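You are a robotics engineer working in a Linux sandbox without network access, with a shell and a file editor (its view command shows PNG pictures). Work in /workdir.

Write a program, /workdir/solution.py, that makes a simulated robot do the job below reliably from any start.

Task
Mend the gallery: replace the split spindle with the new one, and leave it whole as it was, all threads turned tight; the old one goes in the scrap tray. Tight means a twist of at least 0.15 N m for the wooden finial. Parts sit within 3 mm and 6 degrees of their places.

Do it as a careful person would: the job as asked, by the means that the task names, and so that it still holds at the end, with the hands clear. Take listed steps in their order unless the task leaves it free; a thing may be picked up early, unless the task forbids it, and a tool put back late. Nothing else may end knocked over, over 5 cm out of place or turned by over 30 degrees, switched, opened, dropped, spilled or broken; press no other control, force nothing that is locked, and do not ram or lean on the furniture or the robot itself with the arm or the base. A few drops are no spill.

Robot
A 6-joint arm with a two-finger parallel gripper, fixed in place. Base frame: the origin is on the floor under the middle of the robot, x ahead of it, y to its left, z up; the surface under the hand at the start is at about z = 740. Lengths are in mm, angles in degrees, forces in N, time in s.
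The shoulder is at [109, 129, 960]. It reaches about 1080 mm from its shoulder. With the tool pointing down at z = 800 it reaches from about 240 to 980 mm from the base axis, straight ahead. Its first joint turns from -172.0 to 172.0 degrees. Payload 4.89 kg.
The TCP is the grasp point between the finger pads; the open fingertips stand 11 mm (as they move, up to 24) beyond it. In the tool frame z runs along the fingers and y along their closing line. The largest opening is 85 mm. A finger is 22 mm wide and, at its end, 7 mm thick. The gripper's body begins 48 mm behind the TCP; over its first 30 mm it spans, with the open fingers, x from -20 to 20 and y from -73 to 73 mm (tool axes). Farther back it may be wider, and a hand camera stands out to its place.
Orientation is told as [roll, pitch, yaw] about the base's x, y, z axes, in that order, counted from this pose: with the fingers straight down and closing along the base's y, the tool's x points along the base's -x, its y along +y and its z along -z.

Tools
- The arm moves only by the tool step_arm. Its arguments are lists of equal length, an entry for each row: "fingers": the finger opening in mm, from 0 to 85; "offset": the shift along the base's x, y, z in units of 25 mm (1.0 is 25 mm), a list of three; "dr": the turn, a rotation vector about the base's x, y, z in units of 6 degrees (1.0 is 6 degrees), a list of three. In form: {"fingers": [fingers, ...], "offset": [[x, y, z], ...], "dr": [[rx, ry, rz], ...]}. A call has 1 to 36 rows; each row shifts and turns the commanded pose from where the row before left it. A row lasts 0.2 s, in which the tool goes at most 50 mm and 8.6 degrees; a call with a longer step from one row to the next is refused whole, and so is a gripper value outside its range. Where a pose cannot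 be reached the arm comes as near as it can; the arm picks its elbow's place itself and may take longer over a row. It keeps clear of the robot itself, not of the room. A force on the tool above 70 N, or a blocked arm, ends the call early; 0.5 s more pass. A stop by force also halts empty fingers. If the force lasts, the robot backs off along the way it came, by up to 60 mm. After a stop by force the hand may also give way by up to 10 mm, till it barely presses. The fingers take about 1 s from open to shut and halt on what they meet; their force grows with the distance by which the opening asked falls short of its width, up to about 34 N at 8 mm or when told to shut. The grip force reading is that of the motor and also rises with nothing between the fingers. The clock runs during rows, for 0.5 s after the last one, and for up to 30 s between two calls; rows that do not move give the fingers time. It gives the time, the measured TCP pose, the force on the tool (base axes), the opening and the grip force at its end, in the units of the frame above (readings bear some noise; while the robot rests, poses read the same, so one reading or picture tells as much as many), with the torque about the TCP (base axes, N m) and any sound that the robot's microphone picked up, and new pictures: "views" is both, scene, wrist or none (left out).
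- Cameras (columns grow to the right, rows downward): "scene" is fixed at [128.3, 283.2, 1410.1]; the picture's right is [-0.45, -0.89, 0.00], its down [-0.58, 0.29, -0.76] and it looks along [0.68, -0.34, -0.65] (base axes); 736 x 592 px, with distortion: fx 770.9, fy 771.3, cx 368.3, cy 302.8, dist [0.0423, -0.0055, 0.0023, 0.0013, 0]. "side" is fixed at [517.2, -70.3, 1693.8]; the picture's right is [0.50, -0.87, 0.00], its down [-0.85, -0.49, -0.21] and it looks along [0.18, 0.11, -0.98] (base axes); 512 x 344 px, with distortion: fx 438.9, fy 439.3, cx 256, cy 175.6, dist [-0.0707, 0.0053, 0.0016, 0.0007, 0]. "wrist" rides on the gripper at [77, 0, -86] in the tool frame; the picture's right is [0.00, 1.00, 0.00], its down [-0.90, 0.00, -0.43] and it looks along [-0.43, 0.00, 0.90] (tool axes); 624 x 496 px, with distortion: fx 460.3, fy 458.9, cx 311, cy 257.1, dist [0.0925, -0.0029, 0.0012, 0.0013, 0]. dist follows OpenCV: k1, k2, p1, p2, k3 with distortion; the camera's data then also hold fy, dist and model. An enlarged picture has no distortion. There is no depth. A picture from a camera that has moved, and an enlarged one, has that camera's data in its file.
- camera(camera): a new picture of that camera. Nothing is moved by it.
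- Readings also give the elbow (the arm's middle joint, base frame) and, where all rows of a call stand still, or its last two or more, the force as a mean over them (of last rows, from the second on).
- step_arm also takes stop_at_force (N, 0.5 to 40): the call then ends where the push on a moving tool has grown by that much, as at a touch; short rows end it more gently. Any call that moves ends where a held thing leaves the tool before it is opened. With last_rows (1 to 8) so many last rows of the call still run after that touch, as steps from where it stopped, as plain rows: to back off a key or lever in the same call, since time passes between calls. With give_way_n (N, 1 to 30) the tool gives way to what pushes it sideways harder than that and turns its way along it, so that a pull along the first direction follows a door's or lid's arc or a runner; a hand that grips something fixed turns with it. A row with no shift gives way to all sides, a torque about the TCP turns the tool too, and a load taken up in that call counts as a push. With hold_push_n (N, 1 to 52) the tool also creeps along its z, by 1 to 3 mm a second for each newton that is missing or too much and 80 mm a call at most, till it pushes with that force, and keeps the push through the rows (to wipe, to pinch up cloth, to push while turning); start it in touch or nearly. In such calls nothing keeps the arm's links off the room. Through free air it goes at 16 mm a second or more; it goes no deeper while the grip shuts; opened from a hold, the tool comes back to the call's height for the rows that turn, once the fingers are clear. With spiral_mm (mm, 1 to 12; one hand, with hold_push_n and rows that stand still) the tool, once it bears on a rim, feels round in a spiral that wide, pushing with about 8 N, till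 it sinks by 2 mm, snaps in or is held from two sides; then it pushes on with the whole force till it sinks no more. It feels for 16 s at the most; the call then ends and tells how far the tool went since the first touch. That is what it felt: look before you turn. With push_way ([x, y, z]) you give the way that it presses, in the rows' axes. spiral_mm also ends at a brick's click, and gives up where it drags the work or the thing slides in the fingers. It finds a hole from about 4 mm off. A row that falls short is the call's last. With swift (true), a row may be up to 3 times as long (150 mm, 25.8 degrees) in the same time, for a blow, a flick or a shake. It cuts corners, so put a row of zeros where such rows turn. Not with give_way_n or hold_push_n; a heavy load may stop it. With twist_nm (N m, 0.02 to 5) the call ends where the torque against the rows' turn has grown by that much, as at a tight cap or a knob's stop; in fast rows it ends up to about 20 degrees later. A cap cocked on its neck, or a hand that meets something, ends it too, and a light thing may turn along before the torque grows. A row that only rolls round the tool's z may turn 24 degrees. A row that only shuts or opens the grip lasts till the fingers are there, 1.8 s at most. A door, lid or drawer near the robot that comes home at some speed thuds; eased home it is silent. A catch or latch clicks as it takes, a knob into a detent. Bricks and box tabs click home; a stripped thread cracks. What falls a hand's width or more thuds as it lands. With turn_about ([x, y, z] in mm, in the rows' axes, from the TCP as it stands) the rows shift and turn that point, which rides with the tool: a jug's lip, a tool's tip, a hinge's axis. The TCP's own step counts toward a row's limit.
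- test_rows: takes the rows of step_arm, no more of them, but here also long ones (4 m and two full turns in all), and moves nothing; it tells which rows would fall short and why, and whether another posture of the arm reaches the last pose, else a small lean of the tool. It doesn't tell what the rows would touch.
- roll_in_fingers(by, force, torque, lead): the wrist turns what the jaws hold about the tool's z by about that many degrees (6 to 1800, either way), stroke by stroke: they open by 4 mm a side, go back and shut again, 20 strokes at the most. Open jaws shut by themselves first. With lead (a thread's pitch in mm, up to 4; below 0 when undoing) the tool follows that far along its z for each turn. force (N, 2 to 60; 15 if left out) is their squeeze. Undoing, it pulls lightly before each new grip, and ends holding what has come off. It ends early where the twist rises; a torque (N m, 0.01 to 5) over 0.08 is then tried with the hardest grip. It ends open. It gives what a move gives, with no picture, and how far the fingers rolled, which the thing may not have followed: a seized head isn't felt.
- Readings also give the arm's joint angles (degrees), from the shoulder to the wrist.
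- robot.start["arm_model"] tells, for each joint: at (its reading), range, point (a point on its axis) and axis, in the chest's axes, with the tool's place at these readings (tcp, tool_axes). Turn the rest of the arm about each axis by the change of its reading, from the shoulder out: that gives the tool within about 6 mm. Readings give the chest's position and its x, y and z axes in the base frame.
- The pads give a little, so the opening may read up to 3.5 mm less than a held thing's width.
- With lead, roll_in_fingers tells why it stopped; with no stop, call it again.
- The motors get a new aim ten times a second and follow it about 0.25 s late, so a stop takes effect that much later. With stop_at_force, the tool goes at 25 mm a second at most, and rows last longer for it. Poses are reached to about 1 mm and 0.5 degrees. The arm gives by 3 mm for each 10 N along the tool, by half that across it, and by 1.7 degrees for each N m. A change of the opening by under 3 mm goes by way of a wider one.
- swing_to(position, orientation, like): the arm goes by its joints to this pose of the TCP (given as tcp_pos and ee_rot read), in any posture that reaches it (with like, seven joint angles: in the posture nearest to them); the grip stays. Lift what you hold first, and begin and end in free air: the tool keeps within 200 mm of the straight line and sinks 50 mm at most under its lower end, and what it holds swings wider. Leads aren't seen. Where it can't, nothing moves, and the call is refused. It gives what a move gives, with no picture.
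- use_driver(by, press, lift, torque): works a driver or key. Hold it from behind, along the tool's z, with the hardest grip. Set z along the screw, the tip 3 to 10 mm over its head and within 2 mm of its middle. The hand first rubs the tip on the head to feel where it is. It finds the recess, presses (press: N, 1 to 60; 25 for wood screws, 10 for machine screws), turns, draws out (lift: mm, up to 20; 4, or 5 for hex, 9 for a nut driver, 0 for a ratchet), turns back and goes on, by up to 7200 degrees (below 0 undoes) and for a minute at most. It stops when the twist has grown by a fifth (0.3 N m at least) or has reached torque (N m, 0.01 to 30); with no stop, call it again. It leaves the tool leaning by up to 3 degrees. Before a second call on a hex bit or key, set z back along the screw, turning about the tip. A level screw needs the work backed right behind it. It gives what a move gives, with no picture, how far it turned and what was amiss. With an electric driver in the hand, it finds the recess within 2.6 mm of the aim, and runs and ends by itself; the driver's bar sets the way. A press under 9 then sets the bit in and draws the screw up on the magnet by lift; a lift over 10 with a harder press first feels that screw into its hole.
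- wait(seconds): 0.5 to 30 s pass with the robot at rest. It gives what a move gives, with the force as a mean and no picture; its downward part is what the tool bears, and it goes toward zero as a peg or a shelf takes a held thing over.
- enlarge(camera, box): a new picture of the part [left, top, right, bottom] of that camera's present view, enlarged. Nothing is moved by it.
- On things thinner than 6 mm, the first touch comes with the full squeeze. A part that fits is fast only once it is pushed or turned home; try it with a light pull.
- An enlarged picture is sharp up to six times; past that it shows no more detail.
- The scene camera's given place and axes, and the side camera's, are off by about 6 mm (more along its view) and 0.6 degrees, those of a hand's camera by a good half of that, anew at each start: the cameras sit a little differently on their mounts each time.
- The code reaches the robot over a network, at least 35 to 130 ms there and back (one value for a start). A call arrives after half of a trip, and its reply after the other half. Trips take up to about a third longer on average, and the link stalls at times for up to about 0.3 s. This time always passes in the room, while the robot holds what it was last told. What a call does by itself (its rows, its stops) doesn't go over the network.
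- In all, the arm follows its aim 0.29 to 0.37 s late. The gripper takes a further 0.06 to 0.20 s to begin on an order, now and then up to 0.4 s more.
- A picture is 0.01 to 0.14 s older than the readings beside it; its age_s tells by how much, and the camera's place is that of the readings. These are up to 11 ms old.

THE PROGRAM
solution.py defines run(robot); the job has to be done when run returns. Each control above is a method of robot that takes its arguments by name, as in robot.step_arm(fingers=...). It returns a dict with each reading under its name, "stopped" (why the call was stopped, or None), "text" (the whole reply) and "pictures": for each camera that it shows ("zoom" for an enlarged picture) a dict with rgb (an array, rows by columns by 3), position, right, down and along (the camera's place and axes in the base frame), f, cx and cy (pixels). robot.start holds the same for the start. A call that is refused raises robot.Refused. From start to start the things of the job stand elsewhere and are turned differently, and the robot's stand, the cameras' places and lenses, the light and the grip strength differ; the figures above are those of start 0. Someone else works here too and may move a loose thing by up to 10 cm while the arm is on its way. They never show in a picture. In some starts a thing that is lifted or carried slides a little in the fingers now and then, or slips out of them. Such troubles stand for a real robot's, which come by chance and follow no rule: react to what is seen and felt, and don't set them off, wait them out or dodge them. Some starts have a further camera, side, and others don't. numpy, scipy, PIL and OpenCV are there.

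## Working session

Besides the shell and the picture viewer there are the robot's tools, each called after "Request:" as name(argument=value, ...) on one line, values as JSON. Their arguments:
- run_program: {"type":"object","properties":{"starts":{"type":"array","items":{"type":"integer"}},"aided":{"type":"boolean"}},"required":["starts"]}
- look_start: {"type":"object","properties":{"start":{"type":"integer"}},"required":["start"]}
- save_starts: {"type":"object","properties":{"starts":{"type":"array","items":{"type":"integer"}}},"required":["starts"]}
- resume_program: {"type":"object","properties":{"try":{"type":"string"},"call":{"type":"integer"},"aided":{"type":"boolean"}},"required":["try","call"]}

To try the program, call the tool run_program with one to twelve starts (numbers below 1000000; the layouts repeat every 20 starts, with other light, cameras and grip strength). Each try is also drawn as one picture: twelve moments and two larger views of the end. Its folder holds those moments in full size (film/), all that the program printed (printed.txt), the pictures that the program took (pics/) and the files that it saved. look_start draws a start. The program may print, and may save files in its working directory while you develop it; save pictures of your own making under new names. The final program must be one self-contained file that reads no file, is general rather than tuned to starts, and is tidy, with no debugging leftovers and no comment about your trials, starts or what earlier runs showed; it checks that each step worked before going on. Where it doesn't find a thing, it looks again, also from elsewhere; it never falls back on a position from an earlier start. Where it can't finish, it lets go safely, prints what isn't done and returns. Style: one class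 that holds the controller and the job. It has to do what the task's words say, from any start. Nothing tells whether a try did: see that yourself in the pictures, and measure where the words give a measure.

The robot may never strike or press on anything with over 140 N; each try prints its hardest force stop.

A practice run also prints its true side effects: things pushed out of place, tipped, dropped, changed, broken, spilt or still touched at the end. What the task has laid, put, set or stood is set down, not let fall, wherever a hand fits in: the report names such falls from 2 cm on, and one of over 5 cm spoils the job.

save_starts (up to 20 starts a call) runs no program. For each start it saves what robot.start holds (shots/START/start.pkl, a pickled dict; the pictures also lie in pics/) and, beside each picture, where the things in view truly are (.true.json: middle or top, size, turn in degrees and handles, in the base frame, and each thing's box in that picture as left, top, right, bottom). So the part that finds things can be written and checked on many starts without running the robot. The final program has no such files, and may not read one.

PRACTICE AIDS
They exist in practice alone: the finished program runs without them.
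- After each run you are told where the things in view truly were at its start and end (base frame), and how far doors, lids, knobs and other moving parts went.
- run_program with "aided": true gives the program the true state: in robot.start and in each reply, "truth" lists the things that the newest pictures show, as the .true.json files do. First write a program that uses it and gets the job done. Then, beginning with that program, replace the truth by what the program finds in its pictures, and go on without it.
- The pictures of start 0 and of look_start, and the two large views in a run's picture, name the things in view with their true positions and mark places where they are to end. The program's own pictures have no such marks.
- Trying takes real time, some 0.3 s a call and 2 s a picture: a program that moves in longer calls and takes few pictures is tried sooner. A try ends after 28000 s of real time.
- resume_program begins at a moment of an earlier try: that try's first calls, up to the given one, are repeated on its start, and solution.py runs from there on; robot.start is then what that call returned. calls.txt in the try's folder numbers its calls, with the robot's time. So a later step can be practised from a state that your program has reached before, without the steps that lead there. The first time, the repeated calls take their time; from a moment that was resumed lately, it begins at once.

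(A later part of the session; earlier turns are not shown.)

View /workdir/m_scene_0.png

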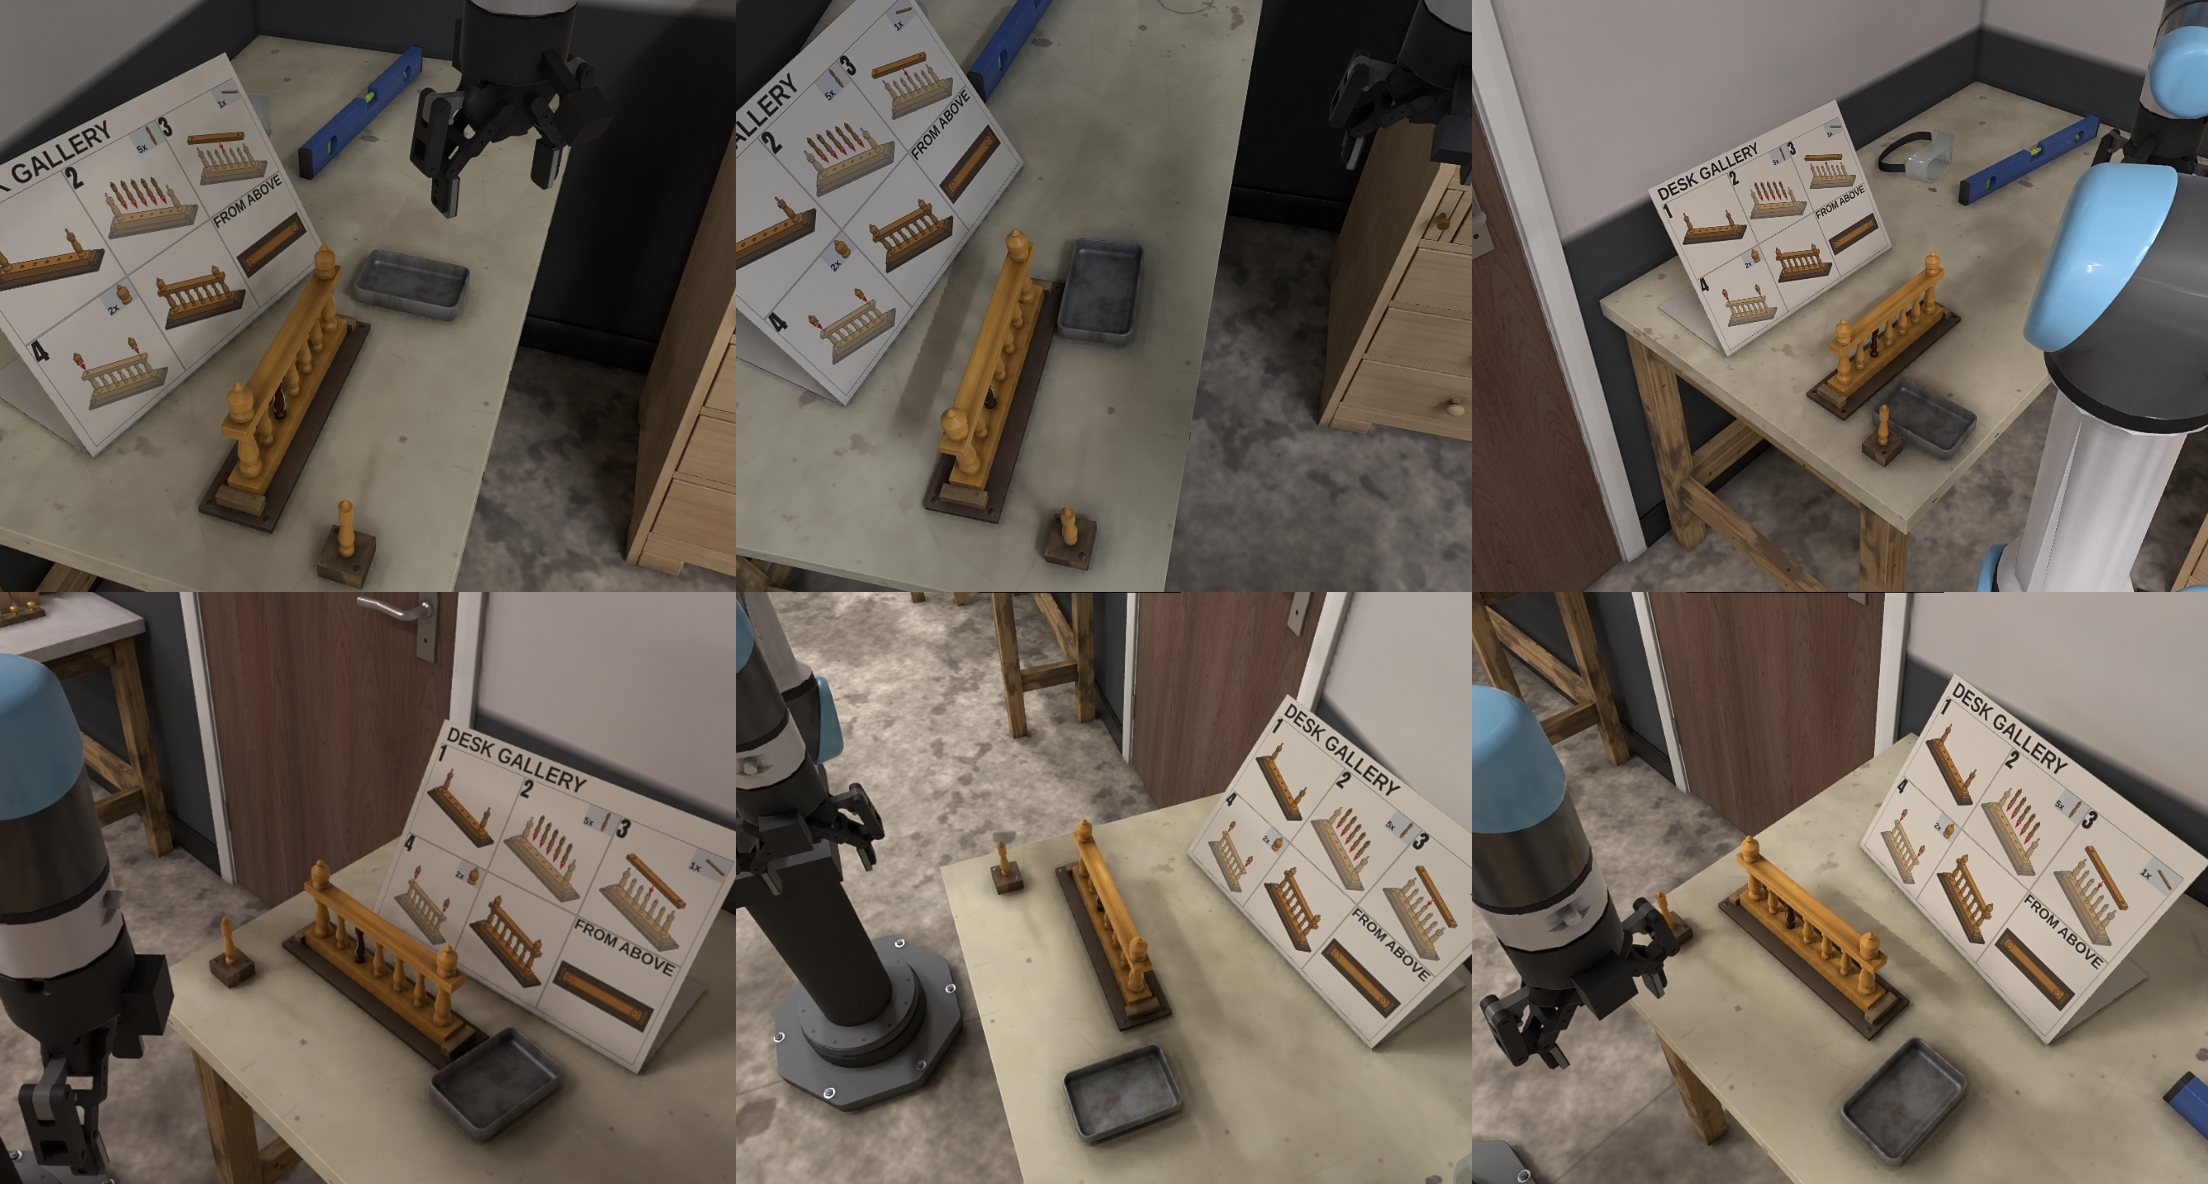

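View /workdir/m_scene_6.png

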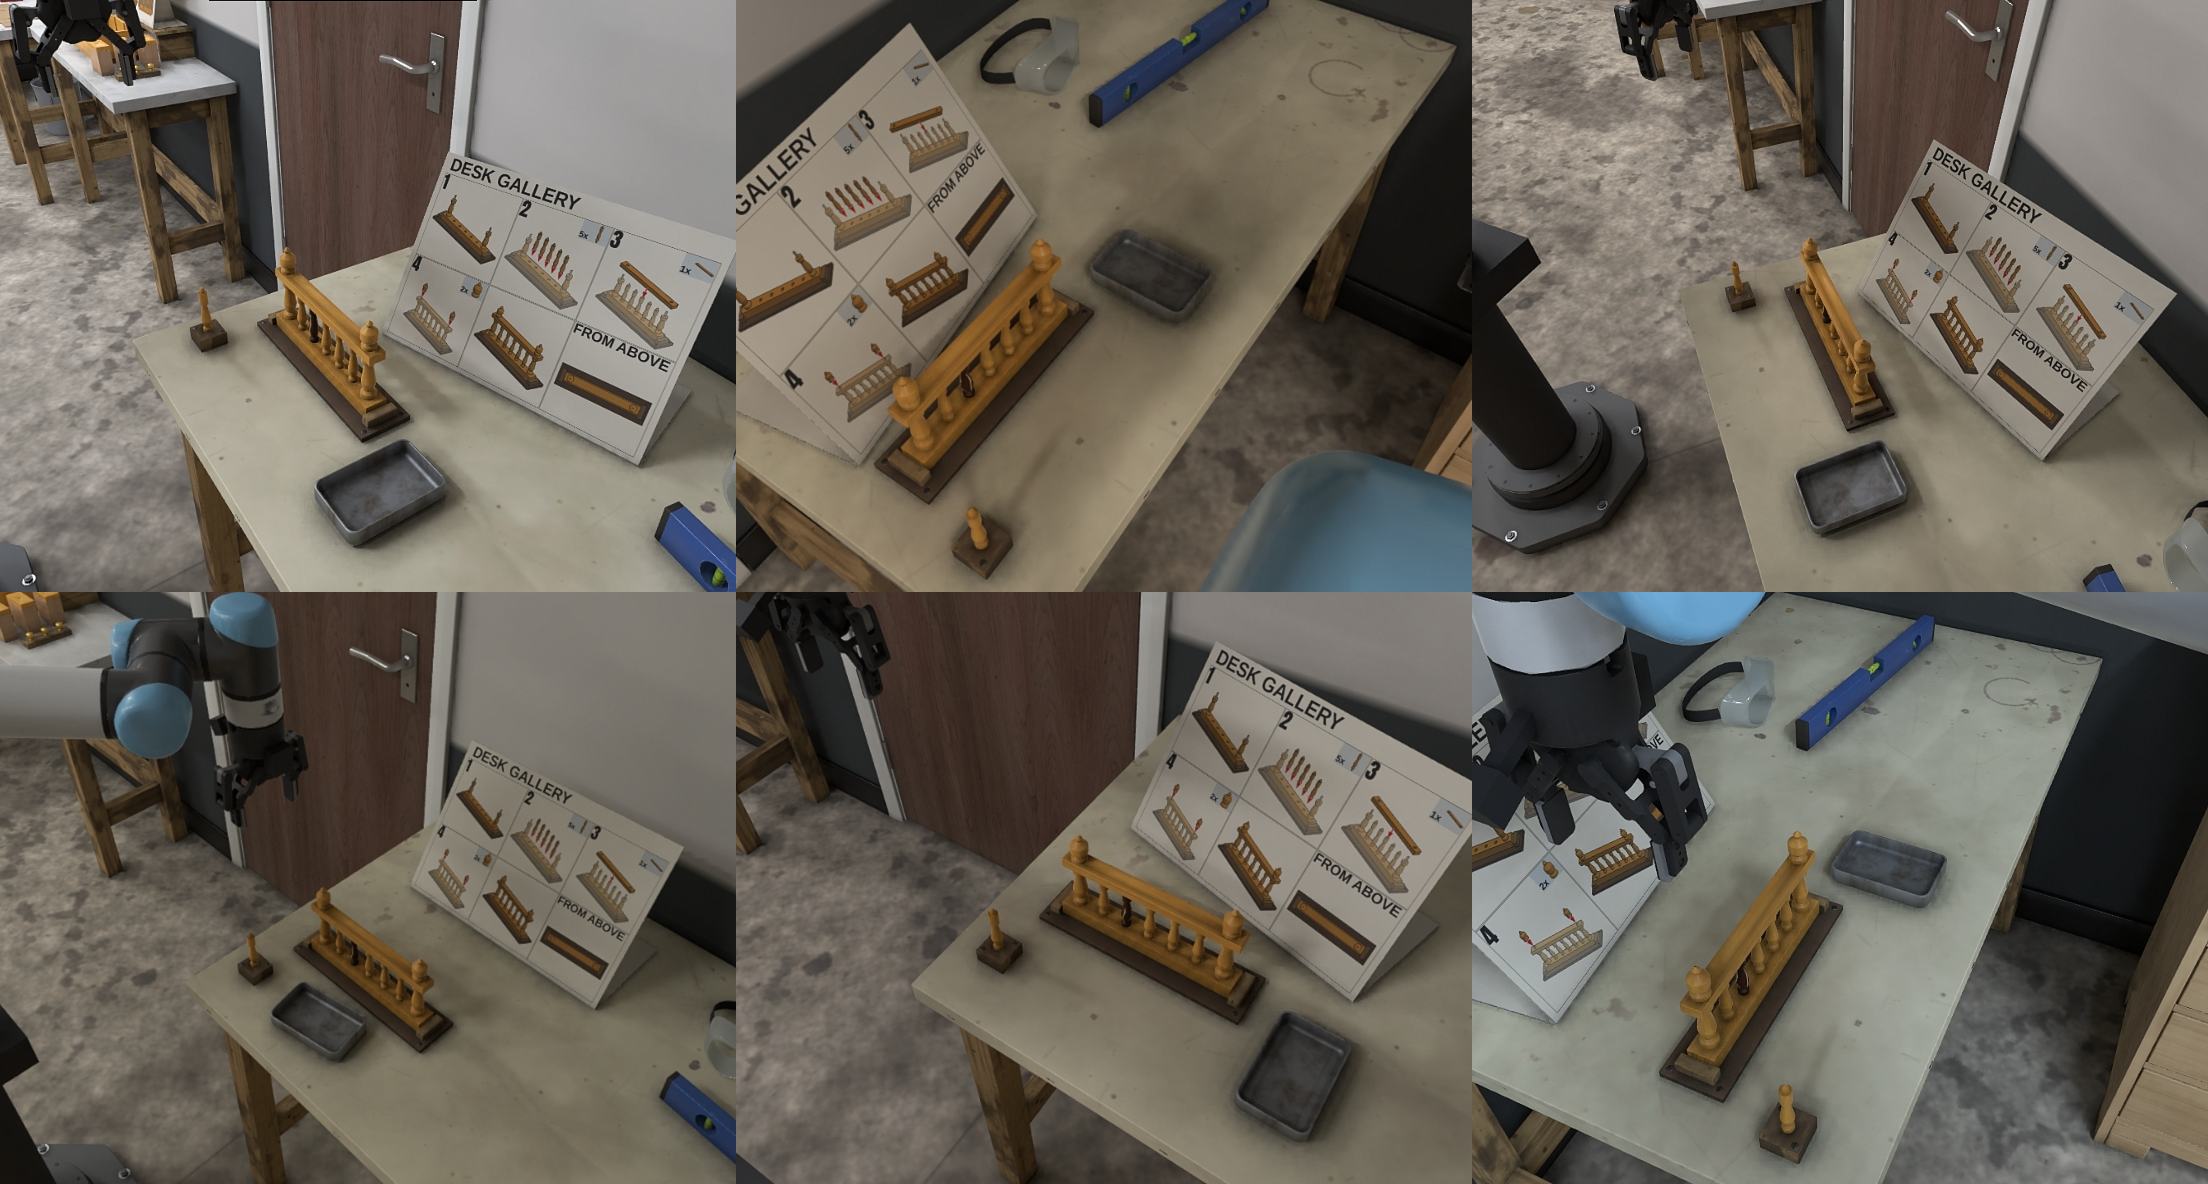

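View /workdir/m_scene_12.png

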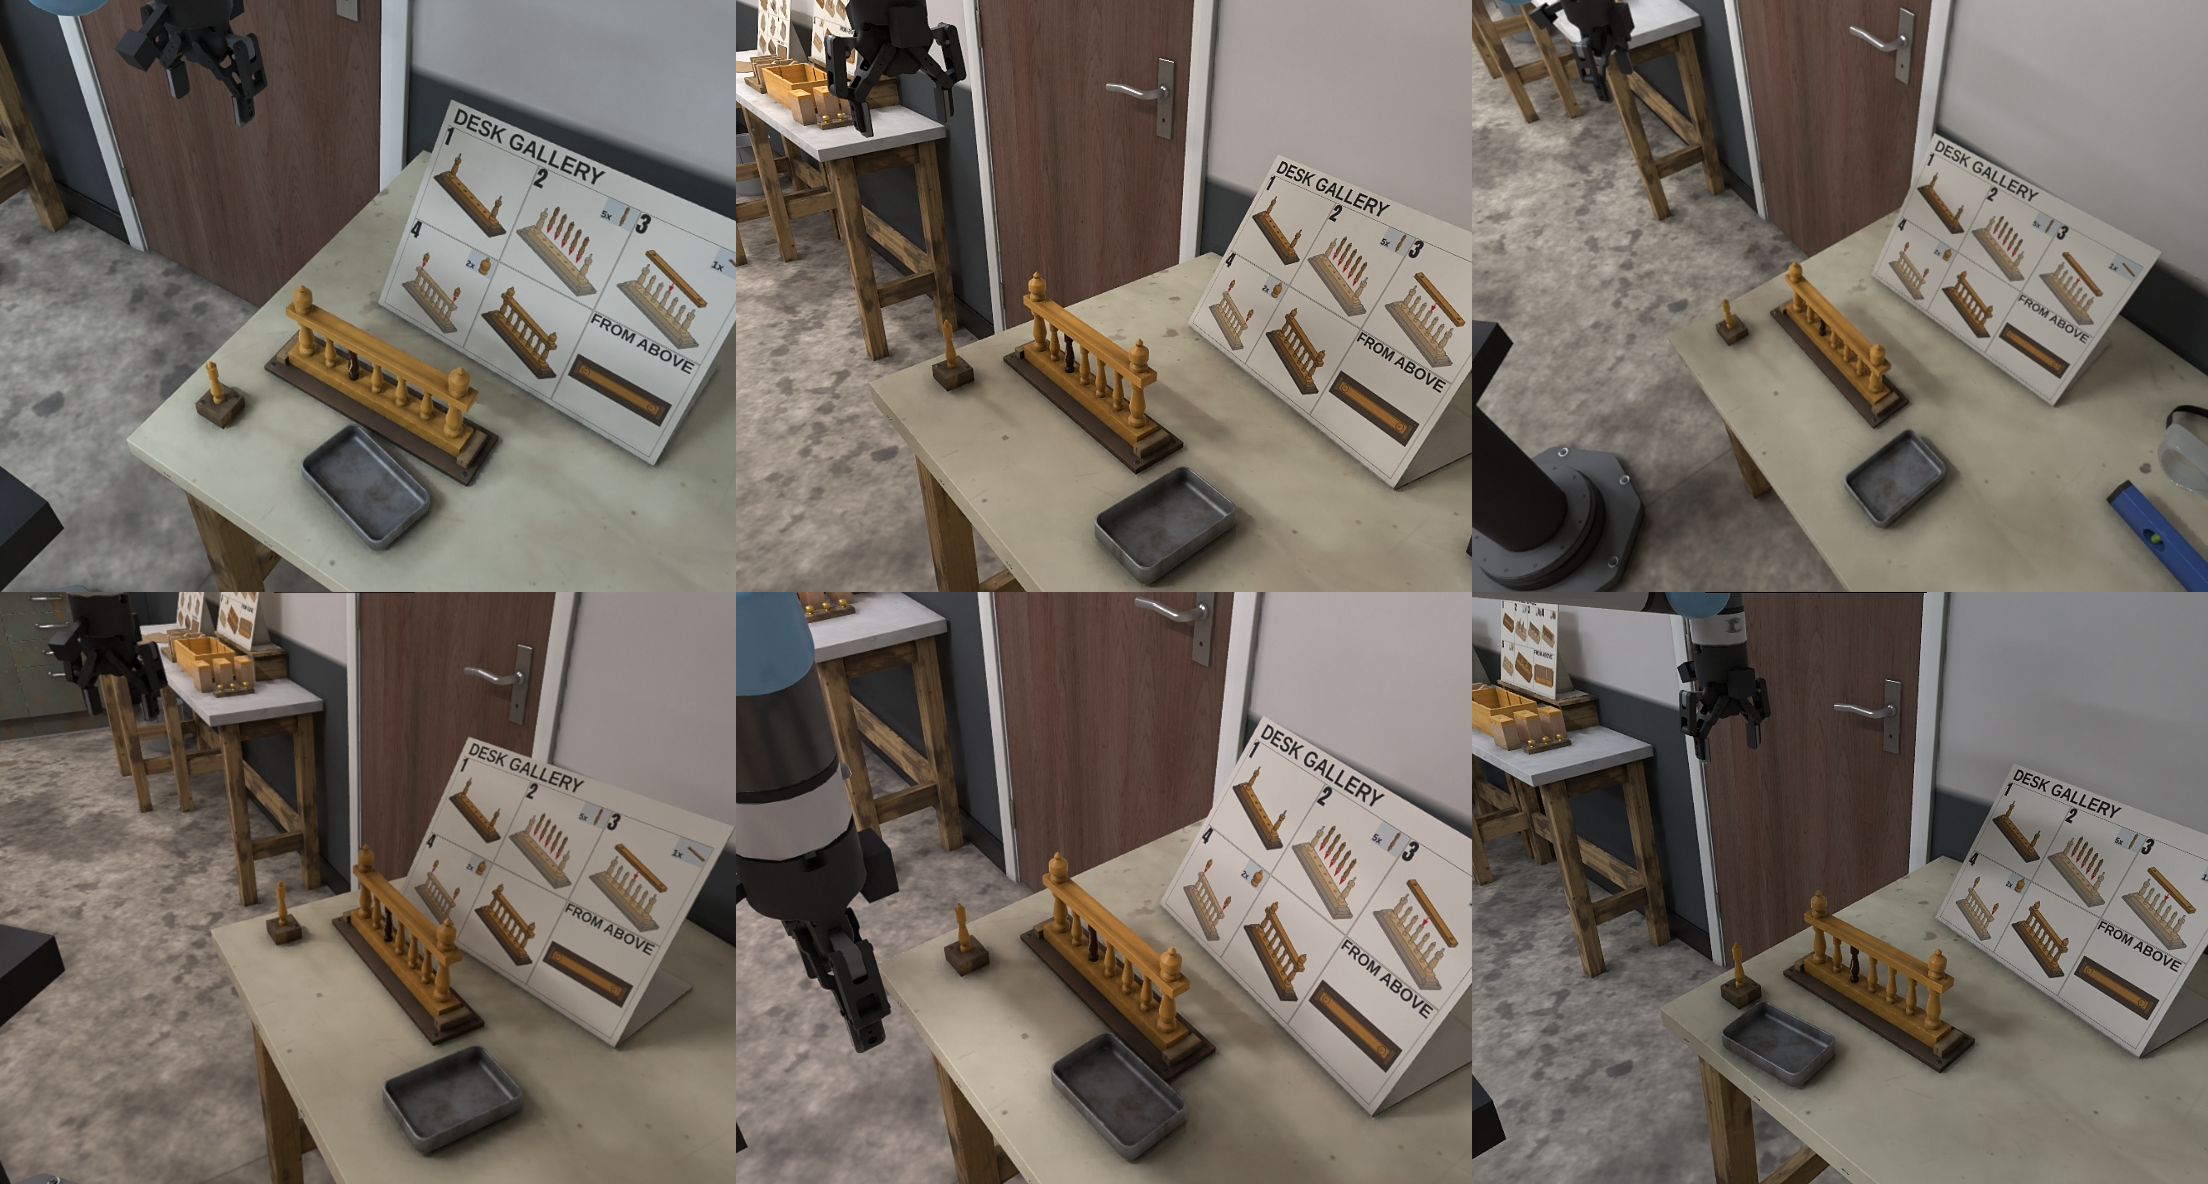

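```bash
cd /workdir; mkdir -p dev; cat > dev/base.py <<'E'
import numpy as np, pickle, cv2
from scipy.spatial.transform import Rotation as Rot
R0=np.diag([-1.,1.,-1.])
def rz(a): return Rot.from_euler('z',a,degrees=True).as_matrix()
class B:
    def __init__(s,robot):
        s.r=robot; s.last=robot.start
        s.p=np.array(robot.start['tcp_pos'],float); s.R=Rot.from_euler('xyz',robot.start['ee_rot'],degrees=True).as_matrix()
        s.f=robot.start['opening']; s.n=0
    def show(s,tag=''):
        l=s.last
        print(tag,'t',l['time'],'p',l['tcp_pos'],'r',l['ee_rot'],'F',l['force'],'T',l['ft_torque'],'o',l['opening'],'g',l['grasp_force'],'stop',l['stopped'])
    def sync(s):
        s.p=np.array(s.last['tcp_pos'],float); s.R=Rot.from_euler('xyz',s.last['ee_rot'],degrees=True).as_matrix()
    def go(s,p=None,R=None,f=None,v=40,w=8,rest=0,**k):
        p=s.p if p is None else np.array(p,float); R=s.R if R is None else R
        if f is not None: s.f=f
        d=p-s.p; rv=Rot.from_matrix(R@s.R.T).as_rotvec(degrees=True)
        n=max(1,int(np.ceil(max(np.linalg.norm(d)/v,np.linalg.norm(rv)/w))))
        rows=[(d/n/25,rv/n/6)]*n+[(np.zeros(3),np.zeros(3))]*rest
        while rows:
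            a,rows=rows[:36],rows[36:]
            s.last=s.r.step_arm(fingers=[float(s.f)]*len(a),offset=[x[0].tolist() for x in a],dr=[x[1].tolist() for x in a],**k)
            if s.last['stopped']:
                s.sync(); return s.last
        s.p=p; s.R=R
        return s.last
    def pic(s,name,cam='wrist',box=None):
        r=s.r.camera(camera=cam) if box is None else s.r.enlarge(camera=cam,box=box)
        p=list(r['pictures'].values())[0]
        pickle.dump((p,s.last['tcp_pos'],s.last['ee_rot'],r.get('truth')),open(name+'.pkl','wb'))
        cv2.imwrite(name+'.png',p['rgb'][:,:,::-1])
        return r
E
cat > dev/e1.py <<'E'
def run(robot):
    b=B(robot)
    th=robot.start['truth']
    print(th)
    rail=[t for t in (th['things'] if isinstance(th,dict) else th) if t['name']=='gallery hand rail'][0]
    c=np.array(rail['centre']);yaw=rail['yaw']
    G=rz(yaw)
    def W(u,v,z): 
        q=G@np.array([u,v,0.]); return np.array([c[0]+q[0],c[1]+q[1],z])
    Ry=rz(yaw+90)
    b.go(W(0,-60,1000),Ry,rest=2); b.show(); print(b.last['text'])
    r=b.pic('a0'); print(r['text'], r.keys())
    r=b.pic('a0z',box=[150,100,450,340]); print(r['text'],{k:(v if k!='rgb' else v.shape) for k,v in r['pictures']['zoom'].items()})
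    tilt=Ry@Rot.from_euler('y',-45,degrees=True).as_matrix()
    b.go(W(0,-160,920),tilt,rest=2); b.show()
    b.pic('a1')
    b.pic('a1l',box=[100,120,320,300]);b.pic('a1r',box=[300,120,520,300]);b.pic('a1c',box=[150,0,450,200])
    b.go(W(-160,-220,900),tilt,rest=2); b.show()
    b.pic('a2')
E
cat dev/base.py dev/e1.py > solution.py
```

```text
(no output)
```

Request:
run_program(starts=[0], aided=true)

```text
start 0: the program ran to its end; ended at 8 s after 10 calls; force stops 0; side effects: none; picture: runs/002_start0/film.png
truly, at the start (base frame, mm): spindle middle [639.0, 146.0, 803.0], turned -45.0 degrees; spindle middle [491.0, 124.0, 794.0], turned -45.0 degrees; spindle middle [689.0, 95.0, 803.0], turned -45.0 degrees; spindle middle [715.0, 70.0, 803.0], turned -45.0 degrees; spindle middle [740.0, 45.0, 803.0], turned -45.0 degrees; gallery hand rail middle [689.0, 95.0, 848.0], turned -45.0 degrees; wooden finial middle [612.0, 173.0, 875.0], turned -45.0 degrees; wooden finial middle [767.0, 18.0, 875.0], turned -45.0 degrees; split spindle middle [664.0, 121.0, 803.0], turned -45.0 degrees; scrap tray top [810.0, -124.0, 744.0], turned -45.0 degrees; scrap tray middle [810.0, -124.0, 753.0], turned -45.0 degrees
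truly, at the end (base frame, mm): spindle middle [639.0, 146.0, 803.0], turned -45.0 degrees; spindle middle [491.0, 124.0, 794.0], turned -45.0 degrees; spindle middle [689.0, 95.0, 803.0], turned -45.0 degrees; spindle middle [715.0, 70.0, 803.0], turned -45.0 degrees; spindle middle [740.0, 45.0, 803.0], turned -45.0 degrees; gallery hand rail middle [689.0, 95.0, 848.0], turned -45.0 degrees; wooden finial middle [612.0, 173.0, 875.0], turned -45.0 degrees; wooden finial middle [767.0, 18.0, 875.0], turned -45.0 degrees; split spindle middle [664.0, 121.0, 803.0], turned -45.0 degrees; scrap tray top [810.0, -124.0, 744.0], turned -45.0 degrees
ame': 'spindle', 'centre': [491.0, 124.0, 794.0], 'size': [14.0, 14.0, 92.0], 'yaw': -45.0, 'tilt': 0, 'foot_top_z': [748.0, 840.0]}, {'name': 'spindle', 'centre': [689.0, 95.0, 803.0], 'size': [14.0, 14.0, 92.0], 'yaw': -45.0, 'tilt': 0, 'foot_top_z': [757.0, 849.0]}, {'name': 'spindle', 'centre': [715.0, 70.0, 803.0], 'size': [14.0, 14.0, 92.0], 'yaw': -45.0, 'tilt': 0, 'foot_top_z': [757.0, 849.0]}, {'name': 'spindle', 'centre': [740.0, 45.0, 803.0], 'size': [14.0, 14.0, 92.0], 'yaw': -45.0, 'tilt': 0, 'foot_top_z': [757.0, 849.0]}, {'name': 'gallery hand rail', 'centre': [689.0, 95.0, 848.0], 'size': [260.0, 26.0, 14.0], 'yaw': -45.0, 'tilt': 0, 'foot_top_z': [841.0, 855.0]}, {'name': 'wooden finial', 'centre': [612.0, 173.0, 875.0], 'size': [24.0, 24.0, 41.0], 'yaw': -45.0, 'tilt': 0, 'foot_top_z': [855.0, 896.0]}, {'name': 'wooden finial', 'centre': [767.0, 18.0, 875.0], 'size': [24.0, 24.0, 41.0], 'yaw': -45.0, 'tilt': 0, 'foot_top_z': [855.0, 896.0]}, {'name': 'split spindle', 'centre': [664.0, 121.0, 803.0], 'size': [14.0, 14.0, 92.0], 'yaw': -45.0, 'tilt': 0, 'foot_top_z': [757.0, 849.0]}, {'name': 'scrap tray', 'top':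 [810.0, -124.0, 744.0], 'size': [80.0, 130.0], 'yaw': -45.0}, {'name': 'scrap tray', 'centre': [810.0, -124.0, 753.0], 'size': [90.0, 140.0, 26.0], 'yaw': -45.0, 'tilt': 0, 'foot_top_z': [740.0, 766.0]}]
 t 2.3 p [645.7, 52.1, 1000.3] r [0.0, -0.1, 45.1] F [-0.1, 0.2, 0.6] T [-0.03, 0.01, 0.03] o 85.0 g 0.1 stop None
time: 2.3
tcp_pos: [645.7, 52.1, 1000.3]
ee_rot: [0.0, -0.1, 45.1]
force: [-0.1, 0.2, 0.6]
mean force: [0.57, 0.28, -0.08]
ft_torque: [-0.03, 0.01, 0.03]
opening: 85.0
grasp_force: 0.1
joint angles: [-8.1, 14.0, 0.0, 95.4, 109.4, 89.9, -53.2]
elbow: [162.9, -5.6, 1371.8]
joints allow a turn about the tool's z of: [220.0, -120.0]
chest position: [0.1, -0.0, 960.0]
chest axes: [[1.0, 0.0, 0.0], [0.0, 1.0, 0.0], [0.0, 0.0, 1.0]]
taken dict_keys(['stopped', 'text', 'taken', 'truth', 'pictures'])
2.08 times; it has an f, cx and cy of its own {'position': array([ 591. ,   -1.7, 1086.1]), 'right': array([-7.083e-01,  7.059e-01,  1.000e-04]), 'down': array([0.6358, 0.6378, 0.4346]), 'along': array([ 0.3067,  0.3079, -0.9006]), 'f': 956.6, 'cx': 334.5, 'cy': 324.4, 'age_s': 0.046, 'rgb': (497, 624, 3)}
 t 5.1 p [575.6, -17.0, 920.7] r [0.1, -44.8, 44.7] F [0.8, 0.6, 0.2] T [0.0, -0.04, 0.01] o 85.0 g 0.1 stop None
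 t 8.0 p [418.9, 53.5, 901.1] r [-0.2, -45.0, 45.2] F [0.8, 0.0, 1.2] T [0.04, -0.03, 0.01] o 85.0 g 0.1 stop None
```

```bash
cd /workdir; ls runs/002_start0 runs/002_start0/*/; cat runs/002_start0/calls.txt
```

```text
runs/002_start0:
a0.pkl
a0.png
a0z.pkl
a0z.png
a1.pkl
a1.png
a1c.pkl
a1c.png
a1l.pkl
a1l.png
a1r.pkl
a1r.png
a2.pkl
a2.png
calls.txt
film
film.png
pics
printed.txt
solution.py

runs/002_start0/film/:
00_0s.png
01_0s.png
02_0s.png
03_5s.png
04_5s.png
05_5s.png
06_5s.png
07_5s.png
08_5s.png
09_8s.png
10_8s.png
11_8s.png

runs/002_start0/pics/:
000_scene.json
000_scene.png
000_side.json
000_side.png
000_wrist.json
000_wrist.png
002_wrist.json
002_wrist.png
003_zoom.json
003_zoom.png
006_wrist.json
006_wrist.png
007_zoom.json
007_zoom.png
008_zoom.json
008_zoom.png
009_zoom.json
009_zoom.png
011_wrist.json
011_wrist.png
1 2.3 s step_arm
2 2.5 s camera
3 2.7 s enlarge
4 5.1 s step_arm
5 5.2 s camera
6 5.4 s enlarge
7 5.6 s enlarge
8 5.8 s enlarge
9 8.0 s step_arm
10 8.1 s camera
```

```bash
cd /workdir; cat > dev/mont.py <<'E'
import sys
from PIL import Image
out=sys.argv[1]; nc=int(sys.argv[2]); ims=[Image.open(f).convert('RGB') for f in sys.argv[3:]]
W=max(i.width for i in ims);H=max(i.height for i in ims)
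M=Image.new('RGB',(W*nc,H*((len(ims)+nc-1)//nc)))
for i,im in enumerate(ims): M.paste(im,((i%nc)*W,(i//nc)*H))
M.save(out)
E
cd runs/002_start0; python3 ../../dev/mont.py /workdir/m.png 3 a0.png a0z.png a1.png a1l.png a1r.png a2.png
```

```text
(no output)
```

View /workdir/m.png

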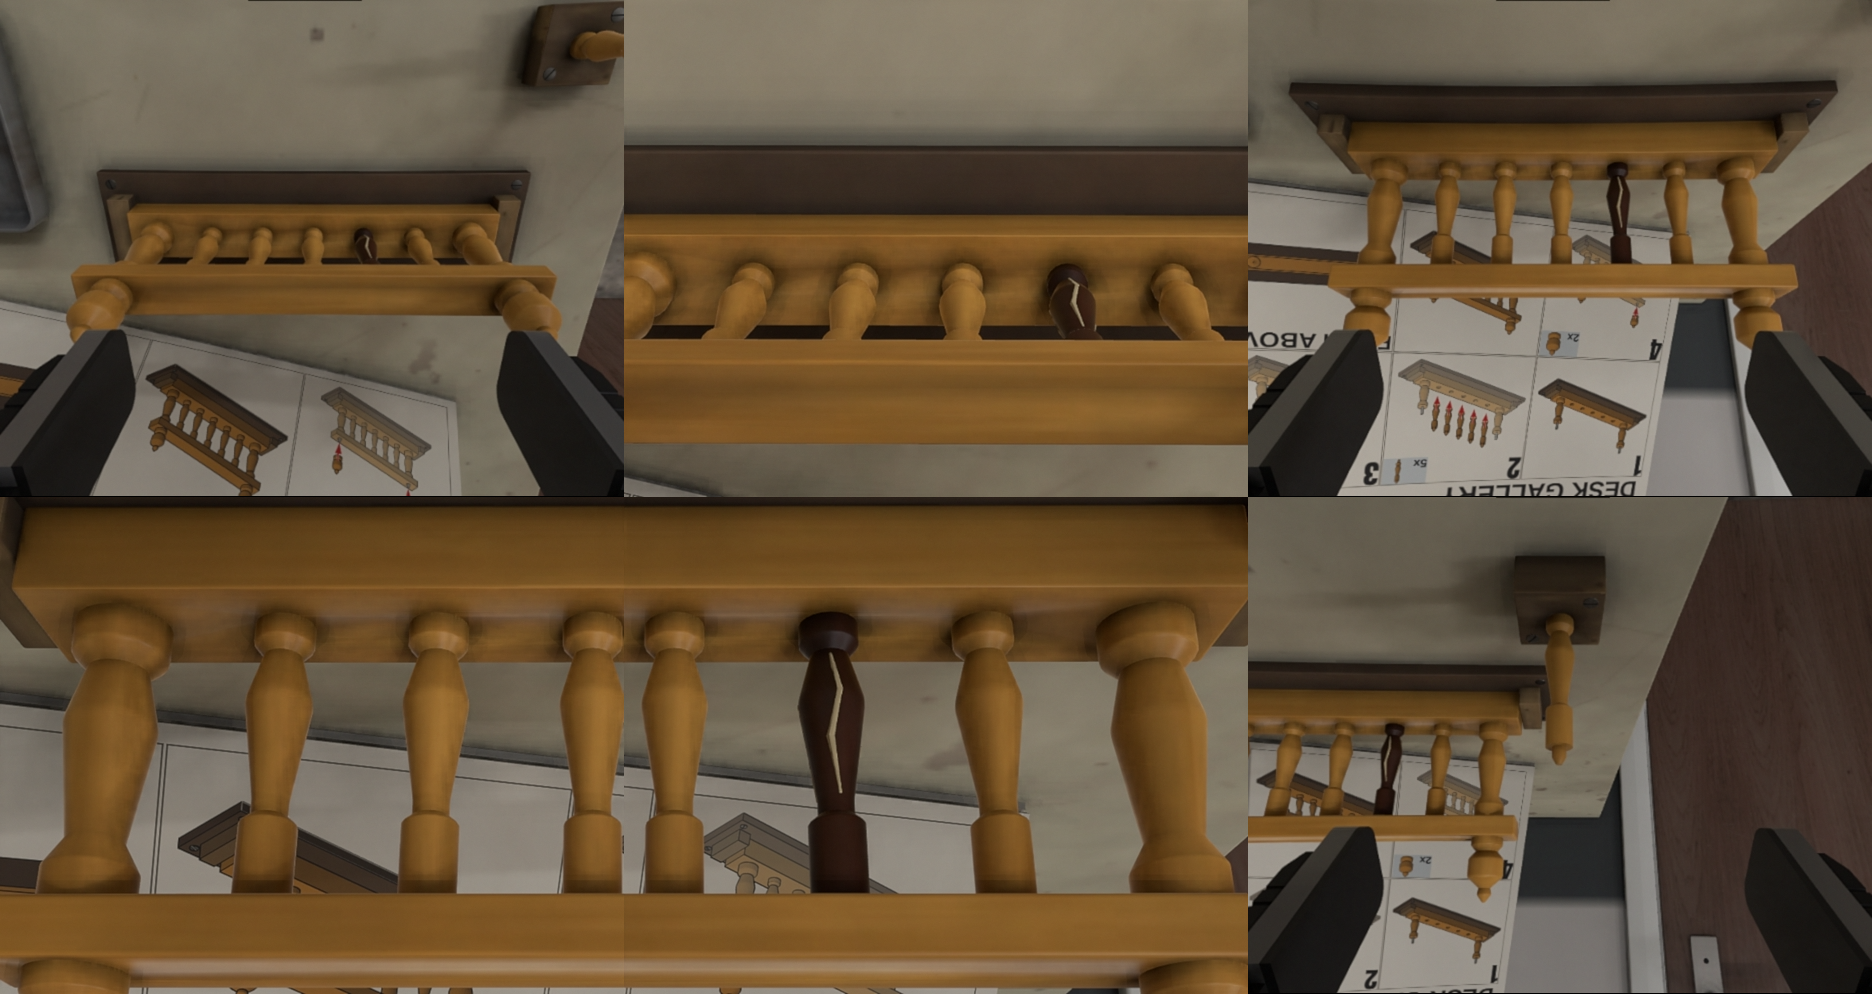

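```bash
cd /workdir; cat > dev/e2.py <<'E'
def things(r):
    th=r['truth']; return th['things'] if isinstance(th,dict) else th
def run(robot):
    b=B(robot)
    rail=[t for t in things(robot.start) if t['name']=='gallery hand rail'][0]
    c=np.array([689.4,95.4,848]);yaw=rail['yaw']
    G=rz(yaw)
    def W(u,v,z): 
        q=G@np.array([u,v,0.]); return np.array([c[0]+q[0],c[1]+q[1],z])
    Ry=rz(yaw+90)
    tilt=Ry@Rot.from_euler('y',-55,degrees=True).as_matrix()
    b.go(W(-110,-130,1000),Ry)
    b.go(W(-110,-70,935),tilt,rest=2); b.show()
    b.pic('f0')
    b.go(W(-110,-130,1000),Ry)
    b.go(W(-110,0,930),Ry,f=50,rest=2); b.show()
    b.pic('f1')
    b.go(W(-110,0,884),v=15,rest=2); b.show()
    b.pic('f2')
    b.go(f=0,rest=6); b.show('grip'); print(b.last['text'])
    b.pic('f3')
    for i in range(3):
        r=robot.roll_in_fingers(by=-720,force=30,lead=-1.0); b.last=r; print(r['text']); b.sync()
        b.pic('g%d'%i); b.pic('gs%d'%i,'scene')
        if r['opening']<26: break
E
cat dev/base.py dev/e2.py > solution.py
```

```text
(no output)
```

Request:
run_program(starts=[0], aided=true)

```text
start 0: the program ran to its end; ended at 212 s after 19 calls; force stops 0; side effects: none; picture: runs/003_start0/film.png
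truly, at the start (base frame, mm): spindle middle [639.0, 146.0, 803.0], turned -45.0 degrees; spindle middle [491.0, 124.0, 794.0], turned -45.0 degrees; spindle middle [689.0, 95.0, 803.0], turned -45.0 degrees; spindle middle [715.0, 70.0, 803.0], turned -45.0 degrees; spindle middle [740.0, 45.0, 803.0], turned -45.0 degrees; gallery hand rail middle [689.0, 95.0, 848.0], turned -45.0 degrees; wooden finial middle [612.0, 173.0, 875.0], turned -45.0 degrees; wooden finial middle [767.0, 18.0, 875.0], turned -45.0 degrees; split spindle middle [664.0, 121.0, 803.0], turned -45.0 degrees; scrap tray top [810.0, -124.0, 744.0], turned -45.0 degrees; scrap tray middle [810.0, -124.0, 753.0], turned -45.0 degrees
truly, at the end (base frame, mm): spindle middle [639.0, 146.0, 803.0], turned -45.0 degrees; spindle middle [491.0, 124.0, 794.0], turned -45.0 degrees; spindle middle [689.0, 95.0, 803.0], turned -45.0 degrees; spindle middle [715.0, 70.0, 803.0], turned -45.0 degrees; spindle middle [740.0, 45.0, 803.0], turned -45.0 degrees; gallery hand rail middle [689.0, 95.0, 848.0], turned -45.0 degrees; wooden finial middle [612.0, 173.0, 881.0], turned -46.0 degrees; wooden finial middle [767.0, 18.0, 875.0], turned -45.0 degrees; split spindle middle [664.0, 121.0, 803.0], turned -45.0 degrees; scrap tray top [810.0, -124.0, 744.0], turned -45.0 degrees; gallery leaflet middle [908.0, 177.0, 873.0], turned -61.0 degrees; scrap tray middle [810.0, -124.0, 753.0], turned -45.0 degrees
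 t 4.5 p [562.1, 124.8, 935.3] r [0.4, -54.9, 44.5] F [0.3, -0.6, 0.4] T [-0.01, 0.01, -0.02] o 85.0 g 0.1 stop None
 t 8.8 p [611.8, 175.2, 931.6] r [0.0, 0.0, 44.9] F [-0.5, 0.2, -0.4] T [-0.02, 0.0, 0.01] o 50.3 g 0.0 stop None
 t 10.9 p [612.1, 173.8, 883.8] r [0.0, 0.0, 45.0] F [-0.4, 0.1, -0.2] T [0.02, -0.01, 0.0] o 50.3 g 0.0 stop None
grip t 14.0 p [612.2, 173.8, 883.9] r [0.0, 0.0, 45.0] F [0.5, -0.7, -0.4] T [-0.01, -0.03, -0.02] o 23.7 g 34.1 stop None
time: 14.0
tcp_pos: [612.2, 173.8, 883.9]
ee_rot: [0.0, 0.0, 45.0]
force: [0.5, -0.7, -0.4]
mean force: [0.04, 0.02, 0.29]
ft_torque: [-0.01, -0.03, -0.02]
opening: 23.7
grasp_force: 34.1
joint angles: [4.1, 20.3, 0.0, 106.1, 126.4, 90.0, -40.9]
elbow: [208.2, 16.8, 1357.2]
joints allow a turn about the tool's z of: [210.0, -130.0]
chest position: [0.1, -0.0, 960.0]
chest axes: [[1.0, 0.0, 0.0], [0.0, 1.0, 0.0], [0.0, 0.0, 1.0]]
time: 79.4
tcp_pos: [611.9, 173.4, 887.5]
ee_rot: [-0.2, -0.5, 44.5]
force: [0.6, 0.0, 0.0]
mean force: [-0.21, -0.42, 0.18]
ft_torque: [-0.03, 0.02, 0.03]
opening: 35.2
grasp_force: 0.1
joint angles: [4.0, 19.8, 0.0, 106.4, 126.7, 89.8, -40.5]
elbow: [203.1, 17.5, 1359.0]
chest position: [0.1, -0.0, 960.0]
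chest axes: [[1.0, 0.0, 0.0], [0.0, 1.0, 0.0], [0.0, 0.0, 1.0]]
fingers rolled: -720.0
strokes: 6
time: 144.8
tcp_pos: [611.5, 173.1, 890.2]
ee_rot: [0.3, -1.2, 44.8]
force: [-0.4, -0.6, 0.1]
mean force: [0.22, -0.01, 0.08]
ft_torque: [-0.03, -0.01, -0.01]
opening: 35.2
grasp_force: 0.0
joint angles: [3.6, 19.4, 0.0, 106.6, 126.6, 89.0, -41.2]
elbow: [199.2, 15.7, 1361.1]
chest position: [0.1, -0.0, 960.0]
chest axes: [[1.0, 0.0, 0.0], [0.0, 1.0, 0.0], [0.0, 0.0, 1.0]]
fingers rolled: -720.0
strokes: 6
time: 211.2
tcp_pos: [611.4, 173.0, 892.4]
ee_rot: [0.5, -1.0, 44.8]
force: [-0.2, 0.6, 0.1]
mean force: [0.27, 0.14, 0.09]
ft_torque: [-0.04, -0.01, 0.0]
opening: 35.2
grasp_force: 0.2
joint angles: [3.6, 19.3, 0.0, 106.2, 125.9, 89.0, -41.2]
elbow: [199.2, 15.7, 1361.1]
chest position: [0.1, -0.0, 960.0]
chest axes: [[1.0, 0.0, 0.0], [0.0, 1.0, 0.0], [0.0, 0.0, 1.0]]
fingers rolled: -720.0
strokes: 6
```

```bash
cd /workdir/runs/003_start0; python3 ../../dev/mont.py /workdir/m.png 3 f0.png f1.png f2.png f3.png g0.png g2.png
```

```text
(no output)
```

View /workdir/m.png

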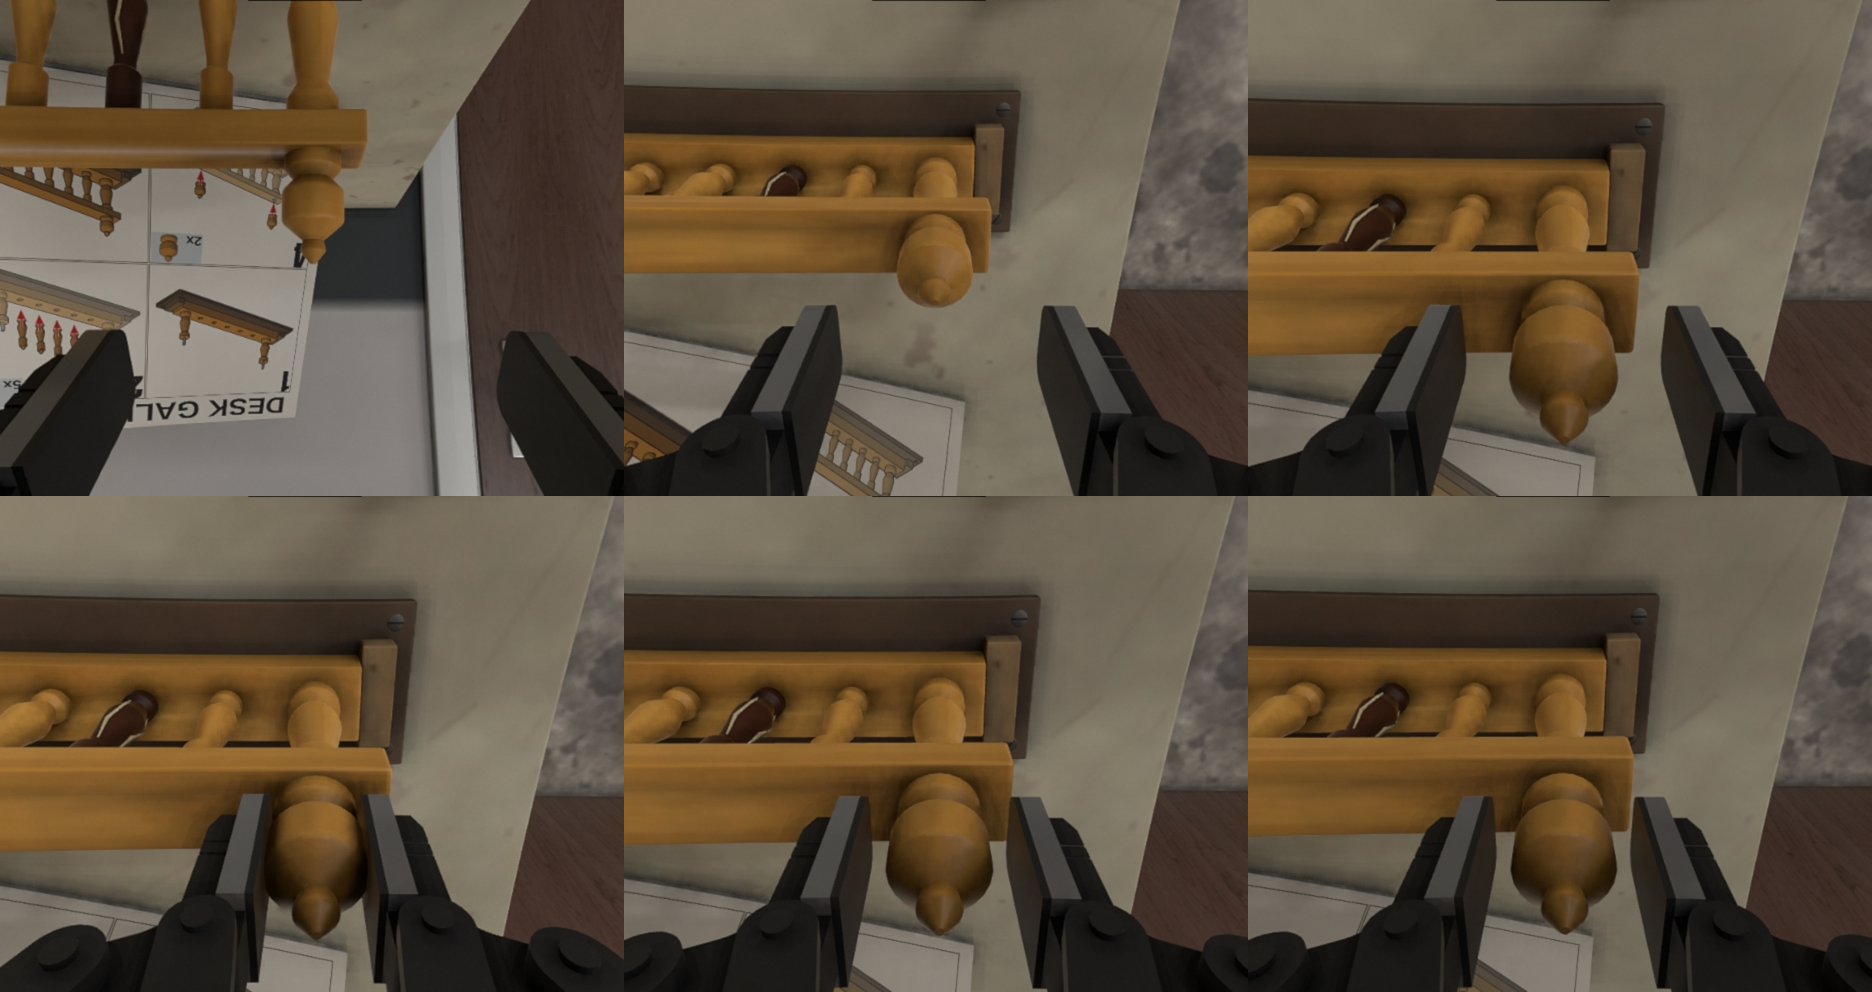

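```bash
cd /workdir; cat runs/003_start0/calls.txt | tail -4; cat > dev/e3.py <<'E'
import time
def run(robot):
    b=B(robot) if 'tcp_pos' in robot.start else None
    for i in range(4):
        t=time.time()
        r=robot.roll_in_fingers(by=-720,force=30,lead=-1.0); b.last=r; print(r['text'],time.time()-t); b.sync()
        print({k:v for k,v in r.items() if k not in('text','truth','pictures')})
        b.pic('g%d'%i)
        if r['opening']<26: break
    b.f=0
    b.go(b.p+[0,0,25],v=5,rest=2); b.show(); r=b.pic('h0'); print([t for t in r['truth'] if 'finial' in t['name']])
E
cat dev/base.py dev/e3.py > solution.py
```

```text
16 145.1 s camera
17 211.2 s roll_in_fingers
18 211.3 s camera
19 211.5 s camera
```

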